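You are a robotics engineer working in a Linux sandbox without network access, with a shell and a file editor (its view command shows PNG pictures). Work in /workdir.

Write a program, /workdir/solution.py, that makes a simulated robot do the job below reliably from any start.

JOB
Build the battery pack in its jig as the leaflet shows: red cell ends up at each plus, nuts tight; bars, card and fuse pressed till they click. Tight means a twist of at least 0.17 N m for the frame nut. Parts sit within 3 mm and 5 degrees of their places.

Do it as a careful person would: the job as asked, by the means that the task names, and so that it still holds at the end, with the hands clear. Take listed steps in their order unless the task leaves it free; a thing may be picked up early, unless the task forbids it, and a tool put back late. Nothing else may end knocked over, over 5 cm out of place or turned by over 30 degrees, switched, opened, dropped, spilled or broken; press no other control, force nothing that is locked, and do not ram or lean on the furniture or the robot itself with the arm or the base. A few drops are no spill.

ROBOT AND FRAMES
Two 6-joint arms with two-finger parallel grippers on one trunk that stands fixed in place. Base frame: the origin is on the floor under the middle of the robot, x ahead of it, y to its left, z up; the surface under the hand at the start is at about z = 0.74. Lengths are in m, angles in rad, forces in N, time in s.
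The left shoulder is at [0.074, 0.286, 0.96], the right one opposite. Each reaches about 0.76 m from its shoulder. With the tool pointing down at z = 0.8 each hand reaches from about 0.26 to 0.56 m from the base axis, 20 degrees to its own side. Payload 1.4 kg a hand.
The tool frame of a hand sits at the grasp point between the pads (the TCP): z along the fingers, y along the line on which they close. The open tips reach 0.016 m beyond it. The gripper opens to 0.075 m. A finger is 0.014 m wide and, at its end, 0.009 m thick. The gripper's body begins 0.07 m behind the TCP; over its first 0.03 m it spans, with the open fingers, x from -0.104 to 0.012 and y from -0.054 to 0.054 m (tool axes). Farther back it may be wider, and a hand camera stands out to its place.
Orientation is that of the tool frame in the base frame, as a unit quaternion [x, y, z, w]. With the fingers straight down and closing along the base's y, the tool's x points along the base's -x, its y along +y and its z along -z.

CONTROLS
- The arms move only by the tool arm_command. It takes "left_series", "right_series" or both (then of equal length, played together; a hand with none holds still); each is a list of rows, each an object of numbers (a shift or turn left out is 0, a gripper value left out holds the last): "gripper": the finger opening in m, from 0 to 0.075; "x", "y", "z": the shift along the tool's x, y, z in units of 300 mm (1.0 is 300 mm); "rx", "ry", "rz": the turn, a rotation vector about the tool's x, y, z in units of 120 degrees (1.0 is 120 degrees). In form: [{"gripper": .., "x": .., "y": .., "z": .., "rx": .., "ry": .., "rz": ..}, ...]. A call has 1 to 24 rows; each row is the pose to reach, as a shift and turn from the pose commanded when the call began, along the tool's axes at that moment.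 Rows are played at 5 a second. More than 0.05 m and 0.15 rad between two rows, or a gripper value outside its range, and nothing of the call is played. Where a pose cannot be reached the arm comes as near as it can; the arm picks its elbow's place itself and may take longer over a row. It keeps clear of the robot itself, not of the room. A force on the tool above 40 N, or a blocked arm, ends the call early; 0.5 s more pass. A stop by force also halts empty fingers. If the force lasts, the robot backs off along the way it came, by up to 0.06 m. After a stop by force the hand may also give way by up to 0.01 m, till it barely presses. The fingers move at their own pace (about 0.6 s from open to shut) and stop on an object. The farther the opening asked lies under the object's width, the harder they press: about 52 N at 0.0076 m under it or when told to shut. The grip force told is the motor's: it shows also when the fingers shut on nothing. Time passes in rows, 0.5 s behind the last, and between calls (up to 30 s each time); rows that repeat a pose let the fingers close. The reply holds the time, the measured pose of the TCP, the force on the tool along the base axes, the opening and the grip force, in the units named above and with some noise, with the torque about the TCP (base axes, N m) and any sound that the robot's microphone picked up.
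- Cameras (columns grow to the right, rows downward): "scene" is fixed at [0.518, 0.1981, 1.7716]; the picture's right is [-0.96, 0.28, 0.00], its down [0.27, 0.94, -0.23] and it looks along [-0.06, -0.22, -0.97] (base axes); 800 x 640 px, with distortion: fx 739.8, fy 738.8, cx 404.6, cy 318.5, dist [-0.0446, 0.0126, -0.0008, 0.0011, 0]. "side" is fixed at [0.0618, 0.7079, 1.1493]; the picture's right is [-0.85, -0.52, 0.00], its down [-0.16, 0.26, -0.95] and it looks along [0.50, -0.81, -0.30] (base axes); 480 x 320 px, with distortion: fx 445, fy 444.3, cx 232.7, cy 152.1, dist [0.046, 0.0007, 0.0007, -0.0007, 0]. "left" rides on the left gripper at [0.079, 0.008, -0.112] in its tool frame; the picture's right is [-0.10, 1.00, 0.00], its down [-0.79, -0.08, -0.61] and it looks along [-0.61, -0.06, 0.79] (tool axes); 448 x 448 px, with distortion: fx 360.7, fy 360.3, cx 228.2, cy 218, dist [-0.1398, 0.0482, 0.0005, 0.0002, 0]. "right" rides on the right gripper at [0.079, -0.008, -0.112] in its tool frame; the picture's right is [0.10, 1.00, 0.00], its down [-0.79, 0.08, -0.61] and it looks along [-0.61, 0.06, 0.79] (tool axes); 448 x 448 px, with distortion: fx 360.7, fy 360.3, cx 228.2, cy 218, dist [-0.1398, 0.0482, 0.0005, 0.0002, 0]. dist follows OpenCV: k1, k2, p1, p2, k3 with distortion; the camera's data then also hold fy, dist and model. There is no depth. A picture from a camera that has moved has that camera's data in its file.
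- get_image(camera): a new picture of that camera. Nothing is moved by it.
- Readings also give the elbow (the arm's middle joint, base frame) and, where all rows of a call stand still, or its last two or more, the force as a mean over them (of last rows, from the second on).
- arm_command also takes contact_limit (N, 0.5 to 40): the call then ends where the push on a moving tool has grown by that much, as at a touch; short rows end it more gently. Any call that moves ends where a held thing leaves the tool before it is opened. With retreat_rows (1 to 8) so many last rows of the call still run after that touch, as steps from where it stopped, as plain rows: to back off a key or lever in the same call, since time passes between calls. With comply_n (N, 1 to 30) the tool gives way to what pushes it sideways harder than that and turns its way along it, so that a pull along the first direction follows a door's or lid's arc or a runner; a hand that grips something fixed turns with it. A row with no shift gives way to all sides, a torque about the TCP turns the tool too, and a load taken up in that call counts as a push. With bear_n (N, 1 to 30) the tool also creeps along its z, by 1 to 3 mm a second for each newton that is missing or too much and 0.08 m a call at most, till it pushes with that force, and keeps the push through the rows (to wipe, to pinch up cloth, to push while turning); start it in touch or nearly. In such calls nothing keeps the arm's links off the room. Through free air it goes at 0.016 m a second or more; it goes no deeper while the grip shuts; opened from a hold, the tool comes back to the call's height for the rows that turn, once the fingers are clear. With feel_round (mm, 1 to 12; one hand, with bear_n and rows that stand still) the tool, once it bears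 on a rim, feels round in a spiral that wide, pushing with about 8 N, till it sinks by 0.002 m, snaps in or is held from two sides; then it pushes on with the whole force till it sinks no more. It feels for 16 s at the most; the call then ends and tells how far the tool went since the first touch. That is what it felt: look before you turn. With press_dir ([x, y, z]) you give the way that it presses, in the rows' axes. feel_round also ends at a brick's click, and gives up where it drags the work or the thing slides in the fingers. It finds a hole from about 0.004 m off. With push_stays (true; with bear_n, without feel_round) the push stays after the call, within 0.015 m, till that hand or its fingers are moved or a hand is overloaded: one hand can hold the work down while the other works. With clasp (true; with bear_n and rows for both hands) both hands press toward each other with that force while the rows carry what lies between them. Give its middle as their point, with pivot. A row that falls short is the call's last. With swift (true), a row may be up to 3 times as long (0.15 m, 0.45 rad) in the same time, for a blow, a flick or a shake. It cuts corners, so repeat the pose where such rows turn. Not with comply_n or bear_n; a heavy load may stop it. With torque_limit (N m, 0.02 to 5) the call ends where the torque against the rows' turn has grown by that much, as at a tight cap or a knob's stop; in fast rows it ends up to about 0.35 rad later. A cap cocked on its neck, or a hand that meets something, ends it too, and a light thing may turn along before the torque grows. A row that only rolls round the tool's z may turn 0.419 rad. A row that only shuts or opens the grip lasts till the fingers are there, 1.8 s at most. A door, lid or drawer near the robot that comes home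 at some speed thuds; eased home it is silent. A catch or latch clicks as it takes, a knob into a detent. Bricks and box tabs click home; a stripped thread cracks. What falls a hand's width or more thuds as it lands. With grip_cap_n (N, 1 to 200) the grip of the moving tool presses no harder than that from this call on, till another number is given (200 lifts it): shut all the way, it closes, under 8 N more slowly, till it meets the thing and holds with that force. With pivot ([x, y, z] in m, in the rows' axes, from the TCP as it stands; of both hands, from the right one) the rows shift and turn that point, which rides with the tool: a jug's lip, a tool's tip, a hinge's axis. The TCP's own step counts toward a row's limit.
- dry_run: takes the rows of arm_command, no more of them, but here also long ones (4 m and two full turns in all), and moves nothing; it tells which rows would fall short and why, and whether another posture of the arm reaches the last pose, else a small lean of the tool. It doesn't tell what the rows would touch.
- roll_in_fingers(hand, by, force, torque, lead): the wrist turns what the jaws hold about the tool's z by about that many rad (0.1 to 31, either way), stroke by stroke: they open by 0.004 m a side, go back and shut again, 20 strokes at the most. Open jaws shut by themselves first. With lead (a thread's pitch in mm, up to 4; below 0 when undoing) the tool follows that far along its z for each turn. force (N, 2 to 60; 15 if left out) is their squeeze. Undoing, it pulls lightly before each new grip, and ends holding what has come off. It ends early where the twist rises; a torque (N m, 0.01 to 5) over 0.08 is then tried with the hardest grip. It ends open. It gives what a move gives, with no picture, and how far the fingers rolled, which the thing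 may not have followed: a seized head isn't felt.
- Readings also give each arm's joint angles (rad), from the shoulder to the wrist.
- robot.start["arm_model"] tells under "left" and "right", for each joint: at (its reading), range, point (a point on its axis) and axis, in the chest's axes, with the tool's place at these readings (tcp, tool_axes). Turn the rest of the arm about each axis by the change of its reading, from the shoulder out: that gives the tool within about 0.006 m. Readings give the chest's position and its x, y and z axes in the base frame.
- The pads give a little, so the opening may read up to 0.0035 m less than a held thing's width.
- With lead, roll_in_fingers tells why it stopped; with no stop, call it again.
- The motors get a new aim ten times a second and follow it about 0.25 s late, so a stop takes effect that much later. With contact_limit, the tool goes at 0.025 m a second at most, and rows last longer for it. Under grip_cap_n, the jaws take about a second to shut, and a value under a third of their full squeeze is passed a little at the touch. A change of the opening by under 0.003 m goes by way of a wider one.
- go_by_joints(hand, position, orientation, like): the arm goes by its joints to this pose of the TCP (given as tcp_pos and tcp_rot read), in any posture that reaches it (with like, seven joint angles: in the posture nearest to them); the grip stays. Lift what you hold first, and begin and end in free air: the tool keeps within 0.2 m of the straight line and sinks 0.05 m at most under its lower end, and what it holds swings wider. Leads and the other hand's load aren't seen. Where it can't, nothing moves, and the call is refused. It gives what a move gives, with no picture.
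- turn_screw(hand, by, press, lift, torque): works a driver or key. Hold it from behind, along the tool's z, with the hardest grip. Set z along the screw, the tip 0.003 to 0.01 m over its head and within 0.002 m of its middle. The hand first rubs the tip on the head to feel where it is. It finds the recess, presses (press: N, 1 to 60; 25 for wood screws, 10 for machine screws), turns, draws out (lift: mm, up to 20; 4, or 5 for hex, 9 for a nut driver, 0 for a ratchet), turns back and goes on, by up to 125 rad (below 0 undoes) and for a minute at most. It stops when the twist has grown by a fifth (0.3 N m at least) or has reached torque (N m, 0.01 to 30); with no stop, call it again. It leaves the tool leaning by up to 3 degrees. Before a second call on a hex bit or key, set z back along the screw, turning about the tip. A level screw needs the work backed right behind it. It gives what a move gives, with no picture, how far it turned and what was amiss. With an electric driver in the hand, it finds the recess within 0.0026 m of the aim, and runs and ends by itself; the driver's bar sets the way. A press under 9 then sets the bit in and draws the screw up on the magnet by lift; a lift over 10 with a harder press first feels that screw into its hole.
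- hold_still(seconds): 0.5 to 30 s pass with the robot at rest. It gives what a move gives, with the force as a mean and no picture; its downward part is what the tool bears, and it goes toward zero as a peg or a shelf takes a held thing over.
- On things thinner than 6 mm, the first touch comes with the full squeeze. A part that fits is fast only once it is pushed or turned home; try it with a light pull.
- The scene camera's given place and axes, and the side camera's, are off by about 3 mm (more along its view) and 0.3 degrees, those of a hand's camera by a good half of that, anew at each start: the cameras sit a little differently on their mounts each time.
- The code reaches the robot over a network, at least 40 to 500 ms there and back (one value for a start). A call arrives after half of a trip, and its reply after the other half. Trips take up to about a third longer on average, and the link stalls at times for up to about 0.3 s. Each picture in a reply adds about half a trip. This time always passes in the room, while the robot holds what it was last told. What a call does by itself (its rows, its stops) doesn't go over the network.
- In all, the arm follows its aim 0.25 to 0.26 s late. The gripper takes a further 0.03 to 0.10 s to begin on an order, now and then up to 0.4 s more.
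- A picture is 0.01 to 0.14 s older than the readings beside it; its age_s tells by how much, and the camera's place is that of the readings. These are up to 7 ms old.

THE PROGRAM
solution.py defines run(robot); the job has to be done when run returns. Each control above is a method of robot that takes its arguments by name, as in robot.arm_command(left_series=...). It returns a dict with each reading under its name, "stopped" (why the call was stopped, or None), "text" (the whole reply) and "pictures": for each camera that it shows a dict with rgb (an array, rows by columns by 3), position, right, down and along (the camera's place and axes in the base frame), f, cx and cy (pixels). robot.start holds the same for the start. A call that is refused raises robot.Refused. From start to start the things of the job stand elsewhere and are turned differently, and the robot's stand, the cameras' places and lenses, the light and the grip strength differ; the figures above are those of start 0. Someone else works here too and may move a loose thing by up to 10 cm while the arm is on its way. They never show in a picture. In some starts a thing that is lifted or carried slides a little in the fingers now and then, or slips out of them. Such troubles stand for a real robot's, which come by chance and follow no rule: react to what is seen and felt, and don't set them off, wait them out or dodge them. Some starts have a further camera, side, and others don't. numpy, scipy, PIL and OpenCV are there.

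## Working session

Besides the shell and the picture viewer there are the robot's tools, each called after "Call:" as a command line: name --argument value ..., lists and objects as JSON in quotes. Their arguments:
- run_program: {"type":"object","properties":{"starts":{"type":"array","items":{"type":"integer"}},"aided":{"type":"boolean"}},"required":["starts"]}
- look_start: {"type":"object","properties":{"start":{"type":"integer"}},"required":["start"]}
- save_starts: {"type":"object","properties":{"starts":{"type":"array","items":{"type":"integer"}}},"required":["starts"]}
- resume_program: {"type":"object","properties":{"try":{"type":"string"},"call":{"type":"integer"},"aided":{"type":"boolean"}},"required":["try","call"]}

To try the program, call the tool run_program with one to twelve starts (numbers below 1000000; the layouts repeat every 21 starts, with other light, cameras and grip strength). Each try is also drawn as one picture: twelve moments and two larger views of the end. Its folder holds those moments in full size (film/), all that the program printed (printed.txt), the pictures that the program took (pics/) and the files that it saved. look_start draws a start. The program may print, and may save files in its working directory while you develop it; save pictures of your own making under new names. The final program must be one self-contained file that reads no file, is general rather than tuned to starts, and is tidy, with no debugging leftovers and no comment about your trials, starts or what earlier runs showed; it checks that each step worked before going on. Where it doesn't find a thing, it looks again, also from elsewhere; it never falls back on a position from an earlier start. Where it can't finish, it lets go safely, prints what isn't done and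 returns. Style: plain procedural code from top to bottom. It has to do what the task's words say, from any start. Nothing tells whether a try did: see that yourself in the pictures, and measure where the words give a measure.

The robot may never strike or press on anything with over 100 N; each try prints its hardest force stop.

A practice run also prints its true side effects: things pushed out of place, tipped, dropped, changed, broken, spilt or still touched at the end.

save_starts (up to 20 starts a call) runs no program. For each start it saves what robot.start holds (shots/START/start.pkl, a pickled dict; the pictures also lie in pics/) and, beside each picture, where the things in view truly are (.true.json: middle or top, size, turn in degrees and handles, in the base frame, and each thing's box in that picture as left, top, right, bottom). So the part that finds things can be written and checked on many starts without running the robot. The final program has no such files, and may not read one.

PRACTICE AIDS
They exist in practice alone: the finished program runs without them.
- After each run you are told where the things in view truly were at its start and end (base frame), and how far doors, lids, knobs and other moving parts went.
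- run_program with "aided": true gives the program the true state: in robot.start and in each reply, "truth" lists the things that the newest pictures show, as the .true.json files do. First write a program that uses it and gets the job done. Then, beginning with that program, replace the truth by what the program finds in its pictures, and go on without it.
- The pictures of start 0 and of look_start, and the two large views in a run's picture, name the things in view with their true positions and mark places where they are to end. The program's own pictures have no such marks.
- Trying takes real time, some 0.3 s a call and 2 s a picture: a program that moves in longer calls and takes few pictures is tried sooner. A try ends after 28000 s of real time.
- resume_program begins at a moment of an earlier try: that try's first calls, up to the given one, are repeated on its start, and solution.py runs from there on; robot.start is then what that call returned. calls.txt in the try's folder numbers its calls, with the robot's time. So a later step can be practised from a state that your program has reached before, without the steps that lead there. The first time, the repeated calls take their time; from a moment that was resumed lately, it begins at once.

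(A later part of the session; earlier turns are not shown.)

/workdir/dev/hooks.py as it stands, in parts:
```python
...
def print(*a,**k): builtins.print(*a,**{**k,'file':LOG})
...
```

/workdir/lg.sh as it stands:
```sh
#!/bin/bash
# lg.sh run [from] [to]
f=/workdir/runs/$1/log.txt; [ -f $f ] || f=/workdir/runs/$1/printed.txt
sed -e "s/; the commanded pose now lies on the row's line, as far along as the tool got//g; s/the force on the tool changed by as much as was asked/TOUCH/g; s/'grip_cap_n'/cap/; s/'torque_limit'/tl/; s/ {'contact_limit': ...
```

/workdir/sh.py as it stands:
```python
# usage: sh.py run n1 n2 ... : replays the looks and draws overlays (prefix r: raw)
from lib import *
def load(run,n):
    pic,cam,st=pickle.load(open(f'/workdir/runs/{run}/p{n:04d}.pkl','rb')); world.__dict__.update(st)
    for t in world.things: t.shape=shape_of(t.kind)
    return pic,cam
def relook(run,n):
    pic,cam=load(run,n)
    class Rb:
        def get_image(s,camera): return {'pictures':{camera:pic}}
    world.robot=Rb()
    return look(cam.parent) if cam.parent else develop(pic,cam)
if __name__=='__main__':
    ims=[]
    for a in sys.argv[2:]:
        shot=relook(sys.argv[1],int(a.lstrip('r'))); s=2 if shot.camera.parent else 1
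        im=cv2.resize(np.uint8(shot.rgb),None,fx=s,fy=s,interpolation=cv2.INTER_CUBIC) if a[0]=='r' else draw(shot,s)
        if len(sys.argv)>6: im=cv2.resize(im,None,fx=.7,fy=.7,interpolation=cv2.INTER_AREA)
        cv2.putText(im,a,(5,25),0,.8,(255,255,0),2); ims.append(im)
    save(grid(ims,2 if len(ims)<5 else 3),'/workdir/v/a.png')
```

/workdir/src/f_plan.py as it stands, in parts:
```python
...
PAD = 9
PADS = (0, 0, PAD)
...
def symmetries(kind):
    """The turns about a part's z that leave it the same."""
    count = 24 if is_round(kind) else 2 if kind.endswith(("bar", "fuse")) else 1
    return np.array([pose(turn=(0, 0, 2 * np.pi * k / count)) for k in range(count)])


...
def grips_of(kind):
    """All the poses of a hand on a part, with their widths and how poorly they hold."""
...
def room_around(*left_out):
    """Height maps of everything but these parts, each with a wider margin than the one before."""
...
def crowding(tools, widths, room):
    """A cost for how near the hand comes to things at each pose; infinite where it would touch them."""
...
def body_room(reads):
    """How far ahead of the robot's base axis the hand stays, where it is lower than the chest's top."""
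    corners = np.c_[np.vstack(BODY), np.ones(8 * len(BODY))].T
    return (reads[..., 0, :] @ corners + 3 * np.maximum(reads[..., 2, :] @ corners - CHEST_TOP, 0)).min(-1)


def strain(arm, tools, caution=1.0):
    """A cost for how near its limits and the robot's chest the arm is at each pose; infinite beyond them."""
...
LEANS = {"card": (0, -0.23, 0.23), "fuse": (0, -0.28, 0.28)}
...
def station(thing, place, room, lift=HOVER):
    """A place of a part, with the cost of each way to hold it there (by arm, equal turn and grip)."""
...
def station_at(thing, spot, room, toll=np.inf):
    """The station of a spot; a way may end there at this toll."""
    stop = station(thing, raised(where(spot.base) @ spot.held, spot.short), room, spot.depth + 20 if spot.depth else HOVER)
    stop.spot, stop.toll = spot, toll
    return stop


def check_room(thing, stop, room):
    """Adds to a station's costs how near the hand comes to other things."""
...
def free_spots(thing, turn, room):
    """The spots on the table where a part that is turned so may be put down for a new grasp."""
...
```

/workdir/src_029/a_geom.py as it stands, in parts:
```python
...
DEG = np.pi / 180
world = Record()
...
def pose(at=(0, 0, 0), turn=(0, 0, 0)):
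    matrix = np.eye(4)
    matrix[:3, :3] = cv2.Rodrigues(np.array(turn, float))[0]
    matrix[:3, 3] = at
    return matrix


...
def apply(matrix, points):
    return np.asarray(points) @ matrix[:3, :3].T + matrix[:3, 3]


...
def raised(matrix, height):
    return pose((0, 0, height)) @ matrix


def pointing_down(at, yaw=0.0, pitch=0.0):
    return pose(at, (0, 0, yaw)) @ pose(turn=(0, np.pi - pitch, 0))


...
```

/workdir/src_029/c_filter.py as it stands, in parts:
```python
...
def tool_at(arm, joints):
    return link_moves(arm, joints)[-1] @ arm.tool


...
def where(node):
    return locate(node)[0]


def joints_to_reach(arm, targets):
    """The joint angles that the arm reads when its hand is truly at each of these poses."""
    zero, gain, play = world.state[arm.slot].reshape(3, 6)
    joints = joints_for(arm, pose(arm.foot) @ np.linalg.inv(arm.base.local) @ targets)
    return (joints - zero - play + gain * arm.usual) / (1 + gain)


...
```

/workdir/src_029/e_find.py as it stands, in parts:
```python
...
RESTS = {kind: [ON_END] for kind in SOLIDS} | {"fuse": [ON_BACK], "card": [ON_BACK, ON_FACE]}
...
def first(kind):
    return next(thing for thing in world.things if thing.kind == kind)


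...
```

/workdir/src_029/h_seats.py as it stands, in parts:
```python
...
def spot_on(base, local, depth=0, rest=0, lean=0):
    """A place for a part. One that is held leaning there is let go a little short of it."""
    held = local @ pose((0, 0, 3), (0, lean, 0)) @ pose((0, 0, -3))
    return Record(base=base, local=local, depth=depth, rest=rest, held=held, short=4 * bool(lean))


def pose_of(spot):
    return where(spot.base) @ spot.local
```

```bash
cd /workdir; export OMP_NUM_THREADS=1; cat > u4.py <<'E'
from sh import *
pit=lambda M:round(np.arctan2(-M[2,0],-M[2,2])/DEG)
yaw=lambda M:round(np.arctan2(M[0,1],M[1,1])/-DEG)
for run,n in (('029_start134',None),('029_start140',None)):
    ns=[int(f[-8:-4]) for f in sorted(glob.glob(f'runs/{run}/p*.pkl'))]
    for n in ns:
        load(run,n)
        if world.seats[14].done: break
    print(run,n,where(first('holder'))[:3,3],np.arctan2(*where(first('holder'))[1::-1,0])/DEG)
    for s in world.seats[15:]:
        t=first(s.kind); t.grips=grips_of(t.kind); room=room_around(t)
        for lean in LEANS[t.kind]:
            sp=spot_on(first('holder'),s.local,s.depth,s.rest,lean); st=check_room(t,station_at(t,sp,room),room)
            for a,arm in enumerate(world.arms):
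                idx=[(e,g) for e,g in np.argwhere(np.isfinite(st.costs[a])) if t.grips.widths[g]>10]
                seen={}
                for e,g in idx:
                    M=st.place@symmetries(t.kind)[e]@t.grips.tools[g]; k=(yaw(M),pit(M)); seen[k]=min(seen.get(k,99),round(float(st.costs[a,e,g]),1))
                print(t.kind,lean,arm.name,sorted(seen.items()))
        for arm,y,ps in ((world.arms[0],180,(-35,-30,-25,-20,-15,-10,0)),(world.arms[1],0,(25,30,35,40,50,60,70))):
          for p in ps:
            M=pointing_down(apply(pose_of(sp),(0,0,26)),y*DEG,p*DEG)@pose((0,0,-PAD)); j=joints_to_reach(arm,M)
            print('   ',arm.name,p,np.round(j/DEG),round(body_room(tool_at(arm,j))),strain(arm,M).round(1),strain(arm,raised(M,32)).round(1),crowding(M[None],[60 if t.kind=='card' else 29],room))
E
python u4.py
```

```text
029_start134 665 [ 318.17 -125.73  753.57] 0.017775025339741266
card 0 left [((-180, -20), 11.1), ((-180, -15), 3.8), ((-180, -10), 3.3), ((-180, -5), 2.8), ((-180, 0), 3.4), ((-180, 5), 5.3)]
card 0 right []
card -0.23 left [((-180, -18), 6.8), ((-180, -13), 3.6), ((-180, -8), 2.6), ((-180, -3), 2.8), ((-180, 2), 3.5), ((-180, 7), 5.2)]
card -0.23 right []
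card 0.23 left [((-180, -17), 4.0), ((-180, -12), 3.2), ((-180, -7), 2.7), ((-180, -2), 4.0), ((-180, 3), 8.5)]
card 0.23 right []
    left -35 [  78.   57.   75.   38.  123. -105.] 151 inf inf [0.]
    left -30 [  76.   57.   73.   41.  118. -105.] 154 inf inf [0.]
    left -25 [  75.   56.   71.   44.  113. -106.] 159 inf 5.1 [0.]
    left -20 [  74.   57.   68.   48.  108. -107.] 164 inf 4.3 [0.]
    left -15 [  72.   57.   65.   52.  103. -108.] 171 6.0 3.3 [0.]
    left -10 [  71.   58.   61.   56.   98. -110.] 184 2.1 2.1 [0.7]
    left 0 [  67.   63.   51.   65.   89. -113.] 196 3.2 3.7 [4.]
    right 25 [ 33.   8. 145.   6. 103.  32.] 151 inf 0.1 [inf]
    right 30 [ 35.   6. 150.  -0. 107.  33.] 145 inf inf [inf]
    right 35 [ 37.   5. 154.  -7. 110.  34.] 140 inf inf [inf]
    right 40 [ 40.   5. 158. -15. 114.  34.] 136 inf inf [inf]
    right 50 [ 45.   8. 165. -32. 123.  34.] 132 inf inf [inf]
    right 60 [ 51.  19. 171. -57. 132.  33.] 131 inf inf [0.7]
    right 70 [ 56.  42. 174. -92. 142.  29.] 102 inf inf [0.]
fuse 0 left [((-180, -20), 11.5), ((-180, -15), 6.7), ((-180, -10), 3.6), ((-180, -5), 3.0), ((-180, 0), 3.5)]
fuse 0 right []
fuse -0.28 left [((-180, -16), 6.9), ((-180, -11), 3.5), ((-180, -6), 3.0), ((-180, -1), 3.2)]
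fuse -0.28 right []
fuse 0.28 left [((-180, -19), 10.7), ((-180, -14), 4.2), ((-180, -9), 3.0), ((-180, -4), 4.0)]
fuse 0.28 right []
    left -35 [  75.   42.  106.   21.  123. -108.] 152 inf inf [0.]
    left -30 [  73.   41.  104.   24.  118. -109.] 155 inf inf [0.]
    left -25 [  72.   40.  102.   28.  113. -110.] 160 inf 5.1 [0.]
    left -20 [  70.   40.  100.   32.  108. -111.] 165 inf 4.4 [0.]
    left -15 [  68.   40.   97.   35.  103. -112.] 172 6.2 3.4 [0.]
    left -10 [  66.   41.   94.   40.   98. -114.] 185 2.5 2.5 [0.7]
    left 0 [  63.   43.   87.   48.   89. -117.] 197 inf inf [4.]
    right 25 [ 47.  18. 131.  14. 108.  45.] 151 inf 0.0 [inf]
    right 30 [ 49.  17. 135.   9. 112.  46.] 145 inf inf [inf]
    right 35 [ 51.  16. 138.   3. 117.  47.] 140 inf inf [inf]
    right 40 [ 54.  15. 142.  -3. 121.  48.] 136 inf inf [inf]
    right 50 [ 59.  17. 148. -15. 131.  48.] 132 inf inf [inf]
    right 60 [ 63.  22. 152. -31. 141.  47.] 131 inf inf [0.7]
    right 70 [ 68.  31. 156. -52. 151.  42.] 102 inf inf [0.]
029_start140 665 [ 330.98 -111.8   746.19] -0.042876336139748054
card 0 left [((180, -15), 7.9), ((180, -10), 4.9), ((180, -5), 4.5)]
card 0 right []
card -0.23 left [((180, -13), 5.1), ((180, -8), 4.5), ((180, -3), 5.0)]
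card -0.23 right []
card 0.23 left [((180, -17), 8.5), ((180, -12), 4.8), ((180, -7), 5.1)]
card 0.23 right []
    left -35 [  77.   59.   73.   39.  125. -111.] 153 inf inf [0.]
    left -30 [  76.   58.   71.   42.  120. -111.] 156 inf inf [0.]
    left -25 [  75.   58.   69.   46.  115. -112.] 160 inf inf [0.]
    left -20 [  73.   58.   66.   49.  110. -113.] 165 inf 5.2 [0.]
    left -15 [  72.   59.   63.   53.  105. -114.] 171 7.4 4.5 [0.]
    left -10 [  70.   60.   59.   58.  100. -115.] 181 4.4 3.7 [0.7]
    left 0 [  67.   65.   48.   68.   91. -118.] 195 inf inf [4.]
    right 25 [ 33.   9. 144.   6. 104.  33.] 154 inf 0.1 [inf]
    right 30 [ 35.   7. 149.  -0. 108.  34.] 148 inf inf [inf]
    right 35 [ 37.   5. 153.  -7. 111.  35.] 143 inf inf [inf]
    right 40 [ 40.   5. 157. -14. 115.  35.] 140 inf inf [inf]
    right 50 [ 45.   8. 165. -32. 124.  35.] 136 inf inf [inf]
    right 60 [ 50.  18. 171. -56. 133.  34.] 135 inf inf [0.7]
    right 70 [ 56.  40. 174. -90. 142.  30.] 104 inf inf [0.]
fuse 0 left []
fuse 0 right []
fuse -0.28 left []
fuse -0.28 right []
fuse 0.28 left []
fuse 0.28 right []
    left -35 [  75.   43.  104.   21.  125. -114.] 154 inf inf [0.]
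    left -30 [  73.   42.  103.   25.  120. -115.] 157 inf inf [0.]
    left -25 [  72.   42.  101.   29.  115. -116.] 161 inf inf [0.]
    left -20 [  70.   42.   99.   33.  110. -117.] 166 inf inf [0.]
    left -15 [  68.   42.   96.   37.  105. -118.] 172 inf inf [0.]
    left -10 [  66.   42.   93.   41.  100. -120.] 182 inf inf [0.]
    left 0 [  63.   45.   86.   50.   91. -123.] 196 inf inf [0.7]
    right 25 [ 47.  18. 130.  14. 109.  46.] 154 inf 0.0 [inf]
    right 30 [ 49.  17. 134.   9. 113.  47.] 148 inf inf [inf]
    right 35 [ 51.  16. 137.   3. 118.  48.] 143 inf inf [inf]
    right 40 [ 54.  15. 141.  -2. 122.  49.] 140 inf inf [inf]
    right 50 [ 58.  17. 147. -15. 132.  49.] 137 inf inf [inf]
    right 60 [ 63.  21. 152. -31. 142.  47.] 135 inf inf [0.]
    right 70 [ 67.  30. 156. -52. 152.  42.] 104 inf inf [0.]
```

```bash
cd /workdir; export OMP_NUM_THREADS=1; cat > u5.py <<'E'
from sh import *
pit=lambda M:round(np.arctan2(-M[2,0],-M[2,2])/DEG)
yaw=lambda M:round(np.arctan2(M[0,1],M[1,1])/-DEG)
def desc(t,g,place): return (int(t.grips.widths[g]),pit(place@t.grips.tools[g]),tuple(apply(t.grips.tools[g],PADS).round(1)[[0,2]].tolist()))
for run,n in (('029_start134',665),('029_start140',665)):
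    load(run,n)
    for s in world.seats[15:]:
        t=first(s.kind); t.grips=grips_of(t.kind); room=room_around(t); print(run,t.kind,where(t)[:3,3])
        good=set()
        for lean in LEANS[t.kind]:
            sp=spot_on(first('holder'),s.local,s.depth,s.rest,lean); st=check_room(t,station_at(t,sp,room),room)
            good|={g for e,g in np.argwhere(np.isfinite(st.costs[0])) if t.grips.widths[g]>10}
        print(' seat grips L, rel pitch',sorted({desc(t,g,np.eye(4))[1] for g in good}))
        st=check_room(t,station(t,where(t),room),room)
        start=[{g for e,g in np.argwhere(np.isfinite(st.costs[a])) if t.grips.widths[g]>10} for a in (0,1)]
        print(' start grips',[sorted({desc(t,g,where(t))[1] for g in S}) for S in start])
        for turn in RESTS[t.kind]:
            L=set(); R=set(); both=0; anyg=set()
            for spot in free_spots(t,turn,room):
                x=check_room(t,station_at(t,spot,room),room) if 1 else 0
                l={g for g in good if np.isfinite(x.costs[0][:,g]).any()}; r={g for a in (0,1) for g in start[a] if np.isfinite(x.costs[a][:,g]).any()}
                anyg|={desc(t,g,x.place) for g in np.flatnonzero(np.isfinite(x.costs).any((0,1))) if t.grips.widths[g]>10}
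                L|={desc(t,g,x.place) for g in l}; R|={desc(t,g,x.place) for g in r}; both+=bool(l and r)
            print('  ',turn,'to seat',sorted(L),'from start',sorted({r[1] for r in R}),both,'any',sorted({a[1] for a in anyg}))
E
timeout 560 python u5.py
```

```text
029_start134 card [ 450.28 -406.7   746.93]
 seat grips L, rel pitch [-30, -25, -20, -15, -10, -5, 0, 5, 10, 15, 20]
 start grips [[], [-16, -11, -6, -1, 4, 9, 14, 19, 24, 29, 34, 39, 44, 49, 54, 59, 64]]
   (0, 90, 0) to seat [] from start [-25] 0 any [-25, -20, -15, -10, -5, 0, 5, 10, 15, 20, 25]
   (0, -90, 0) to seat [] from start [] 0 any [-20, -15, -10, -5, 0, 5, 10, 15, 20]
029_start134 fuse [ 385.61 -272.37  746.37]
 seat grips L, rel pitch [-35, -30, -25, -20, -15, -10, -5, 0, 5, 10, 15]
 start grips [[], [-175, -170, -165, -160, 30, 35, 40, 45, 50, 55, 155, 160, 165, 170, 175, 180]]
   (0, 90, 0) to seat [] from start [-150, -145, -140, -135, -130, -125, -25, -20, -15, -10, -5, 0, 5, 10, 15, 20] 0 any [-180, -175, -170, -165, -160, -155, -150, -145, -140, -135, -130, -125, -25, -20, -15, -10, -5, 0, 5, 10, 15, 20, 25, 30, 35, 40, 45, 50, 55, 155, 160, 165, 170, 175]
029_start140 card [ 459.82 -396.05  739.77]
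 seat grips L, rel pitch [-30, -25, -20, -15, -10, -5, 0, 5, 10]
 start grips [[], [-16, -11, -6, -1, 4, 9, 14, 19, 24, 29, 34, 39, 44, 49, 54, 59, 64]]
   (0, 90, 0) to seat [] from start [-25] 0 any [-25, -20, -15, -10, -5, 0, 5, 10, 15, 20, 25]
   (0, -90, 0) to seat [] from start [] 0 any [-20, -15, -10, -5, 0, 5, 10, 15, 20]
029_start140 fuse [ 568.88 -241.41  739.23]
 seat grips L, rel pitch []
 start grips [[], [-180, -175, -170, -165, 15, 20, 25, 30, 170, 175]]
   (0, 90, 0) to seat [] from start [-180, -175, -170, -165, 15, 20, 25, 30, 170, 175] 0 any [-180, -175, -170, -165, -160, -155, -150, -145, -140, -135, -130, -125, -25, -20, -15, -10, -5, 0, 5, 10, 15, 20, 25, 30, 35, 40, 45, 50, 55, 155, 160, 165, 170, 175]
```

```bash
cd /workdir; export OMP_NUM_THREADS=1; ./lg.sh 029_start140 665 760 | grep "look\|in?\|AIM\|TROUB\|lower\|PICK" | cut -c1-150 | head -60
```

```text
  667 look r hand [0.2 0.8 -0.1 0.1 -0.2 0.1] card 0.72/0.71[-0.8 0.1 0 -0.1 0.4 -0.8]
  669 look r hand [-0.8 0.9 -0.5 0.2 -0.3 0] 
    AIM [-0.7 0] 13.7
  677 look r hand [-1.5 1.2 -1.3 0.2 -0.3 -0.2] holder 0.70/0.81[0.4 0 -0.1 0.1 -0.1 0] card 0.68/0.88[-2.6 2.2 4.5 3.9 2.2 0.2]
  682 look r hand [0.4 -0.4 -0.9 0.5 -0.1 0] card 0.73/0.88[-0.1 0.6 3.5 2.6 0.1 0.2]
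TROUBLE the right hand is held up
    AIM [-0.7 0] 13.6
  688 look r hand [-0.6 -1.3 0.4 0.4 0.3 0.1] card 0.66/0.62[-0.3 -2.2 -1.5 -3.2 0.4 0.6]
  692 look r hand [0.9 -0.3 0.7 0.3 0.2 -0.2] card 0.71/0.53[-0.2 0 0.1 0 0.3 0.2]
      lower card [0.6 1.2 16.0] -> [1.6 3.5 17.2][0.2 -13.6 0.8]
  700 look r hand [-2.5 -0.8 0 0.3 0 0.1] card 0.67/0.53[0.1 0 -0.5 -0.2 -0.1 -0.1]
      in? False card out 16.6 [0.7 1.1 16.3][0.4 -13.2 0.7]
    AIM [-2.0 0] 15.6
  702 look r hand [0.8 -0.5 0.6 0.4 0.2 -0.1] card 0.62/0.54[0.1 0.1 -0.3 0 -0.1 -0.1]
  705 look r hand [-0.7 -0.2 0.2 0.2 0 -0.1] card 0.60/0.53[0.0 0.1 -0.1 0.2 0 0]
      lower card [0 -0.6 18.2] -> [1.0 0 16.4][0.4 -14.1 0.8]
  713 look r hand [-1.2 -0.4 0 0.2 0.1 0] card 0.64/0.55[0.0 0.1 -0.2 0.1 0 0]
      in? False card out 16.3 [0.4 -1.2 16.0][0.3 -13.9 0.7]
    AIM [0.6 0] 15.6
  715 look r hand [-0.2 -0.7 0.6 0.3 0.1 0.1] card 0.63/0.53[0.0 0.2 0.1 0.7 0 0]
  717 look r hand [-1.5 -0.3 -0.7 0.2 0 0.1] card 0.66/0.52[0.0 0.2 0 0.5 -0.1 0]
      lower card [0.8 0 17.8] -> [1.8 3.0 14.3][0.7 -13.4 0.8]
  723 look r hand [-1.4 -0.8 0 0.3 0.1 0.1] card 0.67/0.53[0.0 0.1 0 0.3 0 0]
      in? False card out 14.3 [0.9 1.6 13.9][0.4 -13.2 0.6]
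    AIM [-0.7 1.2] 15.6
  725 look r hand [-0.7 -0.9 0.6 0.3 0.1 0] card 0.68/0.54[0.0 0.1 -0.1 0.2 0 0]
  726 look r hand [0 0.1 0 0 0 0] card 0.67/0.55[0.0 0 -0.1 0.1 0 0]
      lower card [0.3 1.6 18.2] -> [1.2 3.2 13.9][0.5 -13.6 0.5]
  734 look r hand [-1.2 -0.2 -0.2 0.2 0 0] card 0.72/0.59[0.0 0 -0.1 0 0 0]
      in? False card out 14.2 [0.8 2.0 13.7][0.6 -13.4 0.6]
    AIM [-0.7 -1.2] 15.6
  736 look r hand [-0.6 -0.7 0.6 0.3 0 0] card 0.69/0.59[0.0 0 0 0 0 0]
  739 look r hand [0.6 0.1 0.2 0.1 0.2 -0.1] card 0.67/0.58[0.0 0 -0.1 0 0 0]
      lower card [0.4 -2.0 18.0] -> [1.1 -0.5 16.9][-0.1 -13.9 0.3]
  747 look r hand [-1.5 -0.7 0.1 0.3 0 0.1] card 0.67/0.59[0.0 0.1 -0.1 0.1 0 0]
      in? False card out 16.7 [0.2 -2.1 16.4][-0.2 -13.6 0.2]
    AIM [-3.3 0] 15.7
  749 look r hand [0 -0.4 0.3 0.3 0.1 -0.1] card 0.67/0.58[0.0 0 0 0 0 0]
  750 look r hand [0 0 0 0 0 0] card 0.65/0.57[0.0 0 -0.1 0 0 0]
      lower card [-2.5 -0.4 18.4] -> [-2.2 1.4 18.1][0.6 -13.6 -0.3]
  757 look r hand [-2.0 -0.3 -0.3 0.2 0 0.1] card 0.60/0.60[0.0 0 -0.1 0 0 0]
      in? False card out 18.5 [-2.6 -0.6 18.0][0.6 -13.4 -0.4]
    AIM [1.9 0] 16.6
  759 look r hand [-0.9 -0.9 0.5 0.3 0.1 0.1] card 0.72/0.58[0.0 0 -0.1 0 0 0]
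```

```bash
cd /workdir; ls; wc -l src/*.py; ls runs | tail -20; df -h . | tail -1
```

```text
ba0.py
ba1.py
ba2.py
bb0.py
bb1.py
bb2.py
build.py
c1.py
collect.py
cp.py
crop.py
crop2.py
cs.py
cs2.py
cs3.py
d1.py
d2.py
d3.py
d4.py
d5.py
d6.py
d7.py
d8.py
d9.py
dd.py
dev
e1.py
e2.py
e3.py
e4.py
e5.py
e6.py
e7.py
e8.py
e9.py
ed.py
ev.sh
ex.py
fit.py
g1.py
g2.py
g3.py
k1.py
k2.py
k3.py
k4.py
kin.py
lg.sh
lib.py
log.txt
mod.py
p1.py
p2.py
p3.py
p4.py
p5.py
p6.py
p7.py
p8.py
p9.py
pics
q.py
q2.py
q3.py
q4.py
q5.py
r1.py
r2.py
r3.py
rk.py
runs
s1.py
s2.py
sc.py
sh.py
sh2.py
shots
solution.py
src
src_014
src_015
src_016
src_019
src_021
src_022
src_024
src_027
src_028
src_029
st.py
start0
t1.py
t2.py
t3.py
t4.py
t5.py
t6.py
t7.py
t8.py
t9.py
u.py
u1.py
u2.py
u3.py
u4.py
u5.py
v
    81 src/a_geom.py
   155 src/b_parts.py
   200 src/c_filter.py
    13 src/col.py
   278 src/d_vision.py
   308 src/e_find.py
   382 src/f_plan.py
   189 src/g_move.py
    29 src/h_seats.py
   148 src/i_look.py
   386 src/j_skills.py
  2169 total
028_start29
028_start30
028_start31
028_start35
028_start4
028_start5
028_start7
028_start8
029_start126
029_start127
029_start128
029_start130
029_start131
029_start133
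029_start134
029_start135
029_start137
029_start139
029_start140
029_start143
/dev/vda        252G   17G   65G  21% /
```

```bash
cd /workdir; cat src/a_geom.py src/col.py src/b_parts.py
```

```text
"""Builds the battery pack in its jig, step by step as the leaflet shows.

Every part has a small edge-and-colour model. One Kalman filter holds the poses of the parts
together with the errors of the arms and cameras, and each picture updates it. A planner picks
the hand and the grasp for each part, by way of the table where one grasp will not do.
Lengths are in mm and angles in rad, unless a name says otherwise.
"""
from functools import cache
from itertools import product
from types import SimpleNamespace as Record

import cv2
import numpy as np
from scipy.optimize import linprog
from scipy.spatial.transform import Rotation

cv2.setNumThreads(1)
DEG = np.pi / 180
world = Record()


class Trouble(Exception):
    """A step did not work out."""


# ---------------------------------------------------------------- poses

def pose(at=(0, 0, 0), turn=(0, 0, 0)):
    matrix = np.eye(4)
    matrix[:3, :3] = cv2.Rodrigues(np.array(turn, float))[0]
    matrix[:3, 3] = at
    return matrix


def pose_of_axes(axes, at):
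    u, _, vt = np.linalg.svd(np.transpose(axes))
    matrix = pose(at)
    matrix[:3, :3] = u @ vt
    return matrix


def moved(matrix, step):
    return matrix @ pose(step[:3], step[3:])


def offset(a, b):
    """The shift and turn that lead from pose a to pose b, in a's axes."""
    step = np.linalg.inv(a) @ b
    return np.r_[step[:3, 3], Rotation.from_matrix(step[:3, :3]).as_rotvec()]


def apply(matrix, points):
    return np.asarray(points) @ matrix[:3, :3].T + matrix[:3, 3]


def adjoint(matrix):
    """Turns a small motion given in this frame into one given in the outer frame."""
    turn = matrix[:3, :3]
    return np.block([[turn, np.cross(matrix[:3, 3], turn.T).T], [np.zeros((3, 3)), turn]])


def raised(matrix, height):
    return pose((0, 0, height)) @ matrix


def pointing_down(at, yaw=0.0, pitch=0.0):
    return pose(at, (0, 0, yaw)) @ pose(turn=(0, np.pi - pitch, 0))


def length(vectors):
    return np.linalg.norm(vectors, axis=-1)


def lattice(*axes):
    return np.stack(np.meshgrid(*axes, indexing="ij"), -1).reshape(-1, len(axes))


def evenly(low, high, step):
    count = max(1, round((high - low) / step))
    return low + (np.arange(count) + 0.5) * (high - low) / count


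# For each colour: the line of tints that it takes on in shade, sheen and reflections, the
# width of that line, and how well it fits a spot that the light has washed out.
COLOURS = {"wood": ([(0.12, 0.2), (0.4, 0.52)], 0.08, 0.3),
           "grey": ([(0, -0.03), (0, -0.15)], 0.07, 0.3),
           "green": ([(-1.05, -0.03), (-0.37, 0.07), (-0.05, 0.3)], 0.11, 0),
           "red": ([(0.37, 0.17), (1.35, 0.62)], 0.13, 0),
           "yellow": ([(0.08, 0.4), (0.35, 0.95)], 0.11, 0.5),
           "blue": ([(-0.15, -0.4), (-0.36, -1)], 0.14, 0),
           "orange": ([(0.14, 0.18), (0.75, 0.85)], 0.1, 0.6),
           "brass": ([(0.12, 0.45), (0.32, 0.68)], 0.1, 0.5),
           "silver": ([(-0.06, 0.02), (0.02, -0.1), (0.07, -0.27), (0.08, 0.08)], 0.07, 1)}
TABLE_RGB = np.float32([108, 125, 118])

# ---------------------------------------------------------------- the parts
# A part is made of boxes and upright rods; x is its depth, y its length, z = 0 its underside.
# Very thin ones are prints and hole rims.

def box(x, y, z, colour=None):
    low, high = np.array([np.sort(s) if np.ndim(s) else (-s, s) for s in (x, y, z)], float).T
    return Record(low=low, high=high, colour=colour, round=False)


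def rod(x, y, radius, z, colour=None):
    solid = box((x - radius, x + radius), (y - radius, y + radius), z, colour)
    solid.round = True
    return solid


def skin(level):
    return level - 0.1, level + 0.1


def screws(x, y, level):
    return [rod(a * x, b * y, 2.6, skin(level + 0.6)) for a in BOTH for b in BOTH]


def bar(pegs, colour):
    half = 11.2 * pegs - 2.55
    return [box(7.9, half, (5.85, 16.4), colour), box(7.9, half, (3.85, 5.85)),
            *[rod(0, y, 3.3, (0, 3.85)) for y in evenly(-11.2 * pegs, 11.2 * pegs, 22.4)]]


def cell(band, *top):
    return [rod(0, 0, 9, (0, 64.8), "green"), rod(0, 0, 9.05, band, "red"), *top]


BOTH = (-1, 1)
ROW = 13
POCKETS = [78.4 - 22.4 * i for i in range(8)]
POSTS = (108, -108)
RACK_HOLES = [(a * 27.8, y) for a in BOTH for y in (-75, -25, 25, 75)]
STRIPES = (((47, 88), "red"), (43, "yellow"), ((-88, -47), "blue"))
SOLIDS = {
    "jig": [box(44.7, 144.6, (0, 11), "wood"), *screws(39.5, 139.3, 11)]
    + [box(37.8, (b * 123.7, b * 131.5), (11, 18), "wood") for b in BOTH]
    + [box((a * 29.4, a * 37.8), (b * 85.5, b * 123.7), (11, 18), "wood") for a in BOTH for b in BOTH],
    "cell rack": [box(50, 100.1, (0, 21.7), "wood"), *screws(44, 94, 21.7)]
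    + [rod(x, y, 10.3, skin(21.7)) for x, y in RACK_HOLES],
    "card rack": [box(50, 40, (0, 16.9), "wood"), *screws(44, 34, 16.9), box((-26.9, -23.1), 31.8, skin(16.9))]
    + [box((27.5, 31.1), (b * 3.3, b * 12.8), skin(16.9)) for b in BOTH],
    "holder": [box(28.1, 122, (0, 17.7), "grey"), box((-21, -17.3), (-65.6, -4.3), skin(17.7))]
    + [box((-20.8, -17.6), (y - 4, y + 4), skin(17.7)) for y in (42.1, 58.1)]
    + [rod(ROW, y, 9.5, skin(17.7)) for y in POCKETS]
    + [rod(ROW, y, 6.45, (17.7, 61), "grey") for y in POSTS]
    + [rod(ROW, y, 2.9, (61, 88)) for y in POSTS],
    "frame": [box(15.15, 121.9, (0, 12.3), "grey")]
    + [rod(0, y, 4.8, skin(12.3)) for y in POCKETS] + [rod(0, y, 3.8, skin(12.3)) for y in POSTS]
    + [box((a * 10.85, a * 15.25), y, skin(12.3), colour) for a in BOTH for y, colour in STRIPES]
    + [box(skin(a * 15.15), y, (0, 12.3), colour) for a in BOTH for y, colour in STRIPES],
    "plus cell": cell((58.1, 63.1), rod(0, 0, 8, skin(64.8), "red"), rod(0, 0, 3.5, skin(64.9))),
    "minus cell": cell((1.7, 6.7), rod(0, 0, 7.55, skin(64.8), "silver")),
    "nut": [rod(0, 0, 11.75, (5.9, 15.7), "brass"), rod(0, 0, 6.8, (0, 5.9)), rod(0, 0, 3.8, skin(15.7))],
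    "blue bar": bar(2, "blue"),
    "yellow bar": bar(4, "yellow"),
    "red bar": bar(2, "red"),
    "card": [box(0.8, 30.15, (0, 38.3), "green"), box((0.8, 3.35), 27.8, (16.5, 37.4)),
             box(skin(-0.8), 26.4, (0, 9.1))]
    + [box((-3, -0.8), (y - 3.95, y + 3.95), (19.3, 29)) for y in (-20.2, -8.1, 8.1, 20.2)],
    "fuse": [box(3.85, 14.5, (11, 30.6), "orange")]
    + [box(0.45, (b * 4.7, b * 11.5), (0, 11), "silver") for b in BOTH],
}


def is_round(kind):
    return kind.endswith(("cell", "nut"))


def is_print(solid):
    return min(solid.high - solid.low) < 0.5


def outline_of(solid):
    """The corners of a solid's cross-section."""
    middle, half = (solid.high + solid.low)[:2] / 2, (solid.high - solid.low)[:2] / 2
    if not solid.round:
        return middle + half * np.array([(-1, -1), (1, -1), (1, 1), (-1, 1)])
    angles = np.arange(24) * np.pi / 12
    return middle + 1.005 * half * np.c_[np.cos(angles), np.sin(angles)]


def is_inside(solid, points, margin):
    away = np.abs(points - (solid.high + solid.low) / 2) / ((solid.high - solid.low) / 2 + margin)
    return (away.max(1) < 1) & ((length(away[:, :2]) < 1) | (not solid.round))


def edges_of(solid, step):
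    """Rows of point, direction times length, the two face normals, and 1 if it is only a contour."""
    rows, up = [], np.array([0, 0, 1.0])
    size = solid.high - solid.low
    ring = np.c_[outline_of(solid), np.zeros(24 if solid.round else 4)]
    sides = np.roll(ring, -1, 0) - ring
    normals = np.cross(sides, up) / length(sides)[:, None]

    def line(start, along, face, other, contour=0):
        parts = evenly(0, 1, step / length(along))
        rows.extend(np.r_[start + part * along, along / len(parts), face, other, contour] for part in parts)

    for i, (corner, side) in enumerate(zip(ring, sides)):
        if length(side) > 1 or solid.round:
            line(corner + solid.high[2] * up, side, up, normals[i])
            if size[2] > 1:
                line(corner + solid.low[2] * up, side, -up, normals[i])
        if size[2] > 1:
            line(corner + solid.low[2] * up, size[2] * up, normals[i - 1], normals[i], solid.round)
    return np.array(rows)


def faces_of(solid, step):
    """Rows of point and normal, spread over the surface."""
    rows = []
    for axis in (2,) if solid.round else (0, 1, 2):
        for sign, level in ((-1, solid.low[axis]), (1, solid.high[axis])):
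            spans = [[level] if k == axis else evenly(solid.low[k], solid.high[k], step) for k in range(3)]
            rows += [np.r_[point, sign * np.eye(3)[axis]] for point in lattice(*spans)]
    if solid.round and not is_print(solid):
        ring = outline_of(solid)[::2]
        normals = (ring - ring.mean(0)) / length(ring - ring.mean(0))[:, None]
        rows += [np.r_[point, z, normal, 0] for point, normal in zip(0.99 * ring + 0.01 * ring.mean(0), normals)
                 for z in evenly(solid.low[2], solid.high[2], step)]
    rows = np.array(rows)
    return rows[is_inside(solid, rows[:, :3], 0.01)]


@cache
def shape_of(kind):
    solids = SOLIDS[kind]
    corners = [np.array([(*xy, z) for xy in outline_of(s) for z in (s.low[2], s.high[2])]) for s in solids]
    low, high = np.vstack(corners).min(0), np.vstack(corners).max(0)
    step = 2 if length(high - low) < 100 else 3.5
    edges, probes, colours = [], [], []
    for solid in solids:
        lines, faces = edges_of(solid, step), faces_of(solid, step)
        for other in solids:
            if other is not solid:
                margin = 1.5 * (is_print(other) and not is_print(solid))
                faces = faces[~is_inside(other, faces[:, :3] + 0.05 * faces[:, 3:], margin)]
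                covered = is_inside(other, lines[:, :3] + 0.3 * (lines[:, 6:9] - lines[:, 9:12]), 0) & (lines[:, 12] == 0)
                lines[covered, 6:9] = lines[covered, 9:12]
        edges.append(lines)
        if solid.colour:
            probes.append(faces)
            colours += [list(COLOURS).index(solid.colour)] * len(faces)
    return Record(edges=np.vstack(edges), probes=np.vstack(probes), colours=np.array(colours),
                  solids=[s for s in solids if not is_print(s)],
                  corners=[c for c, s in zip(corners, solids) if not is_print(s)],
                  middle=(low + high) / 2, radius=length(high - low) / 2)
```

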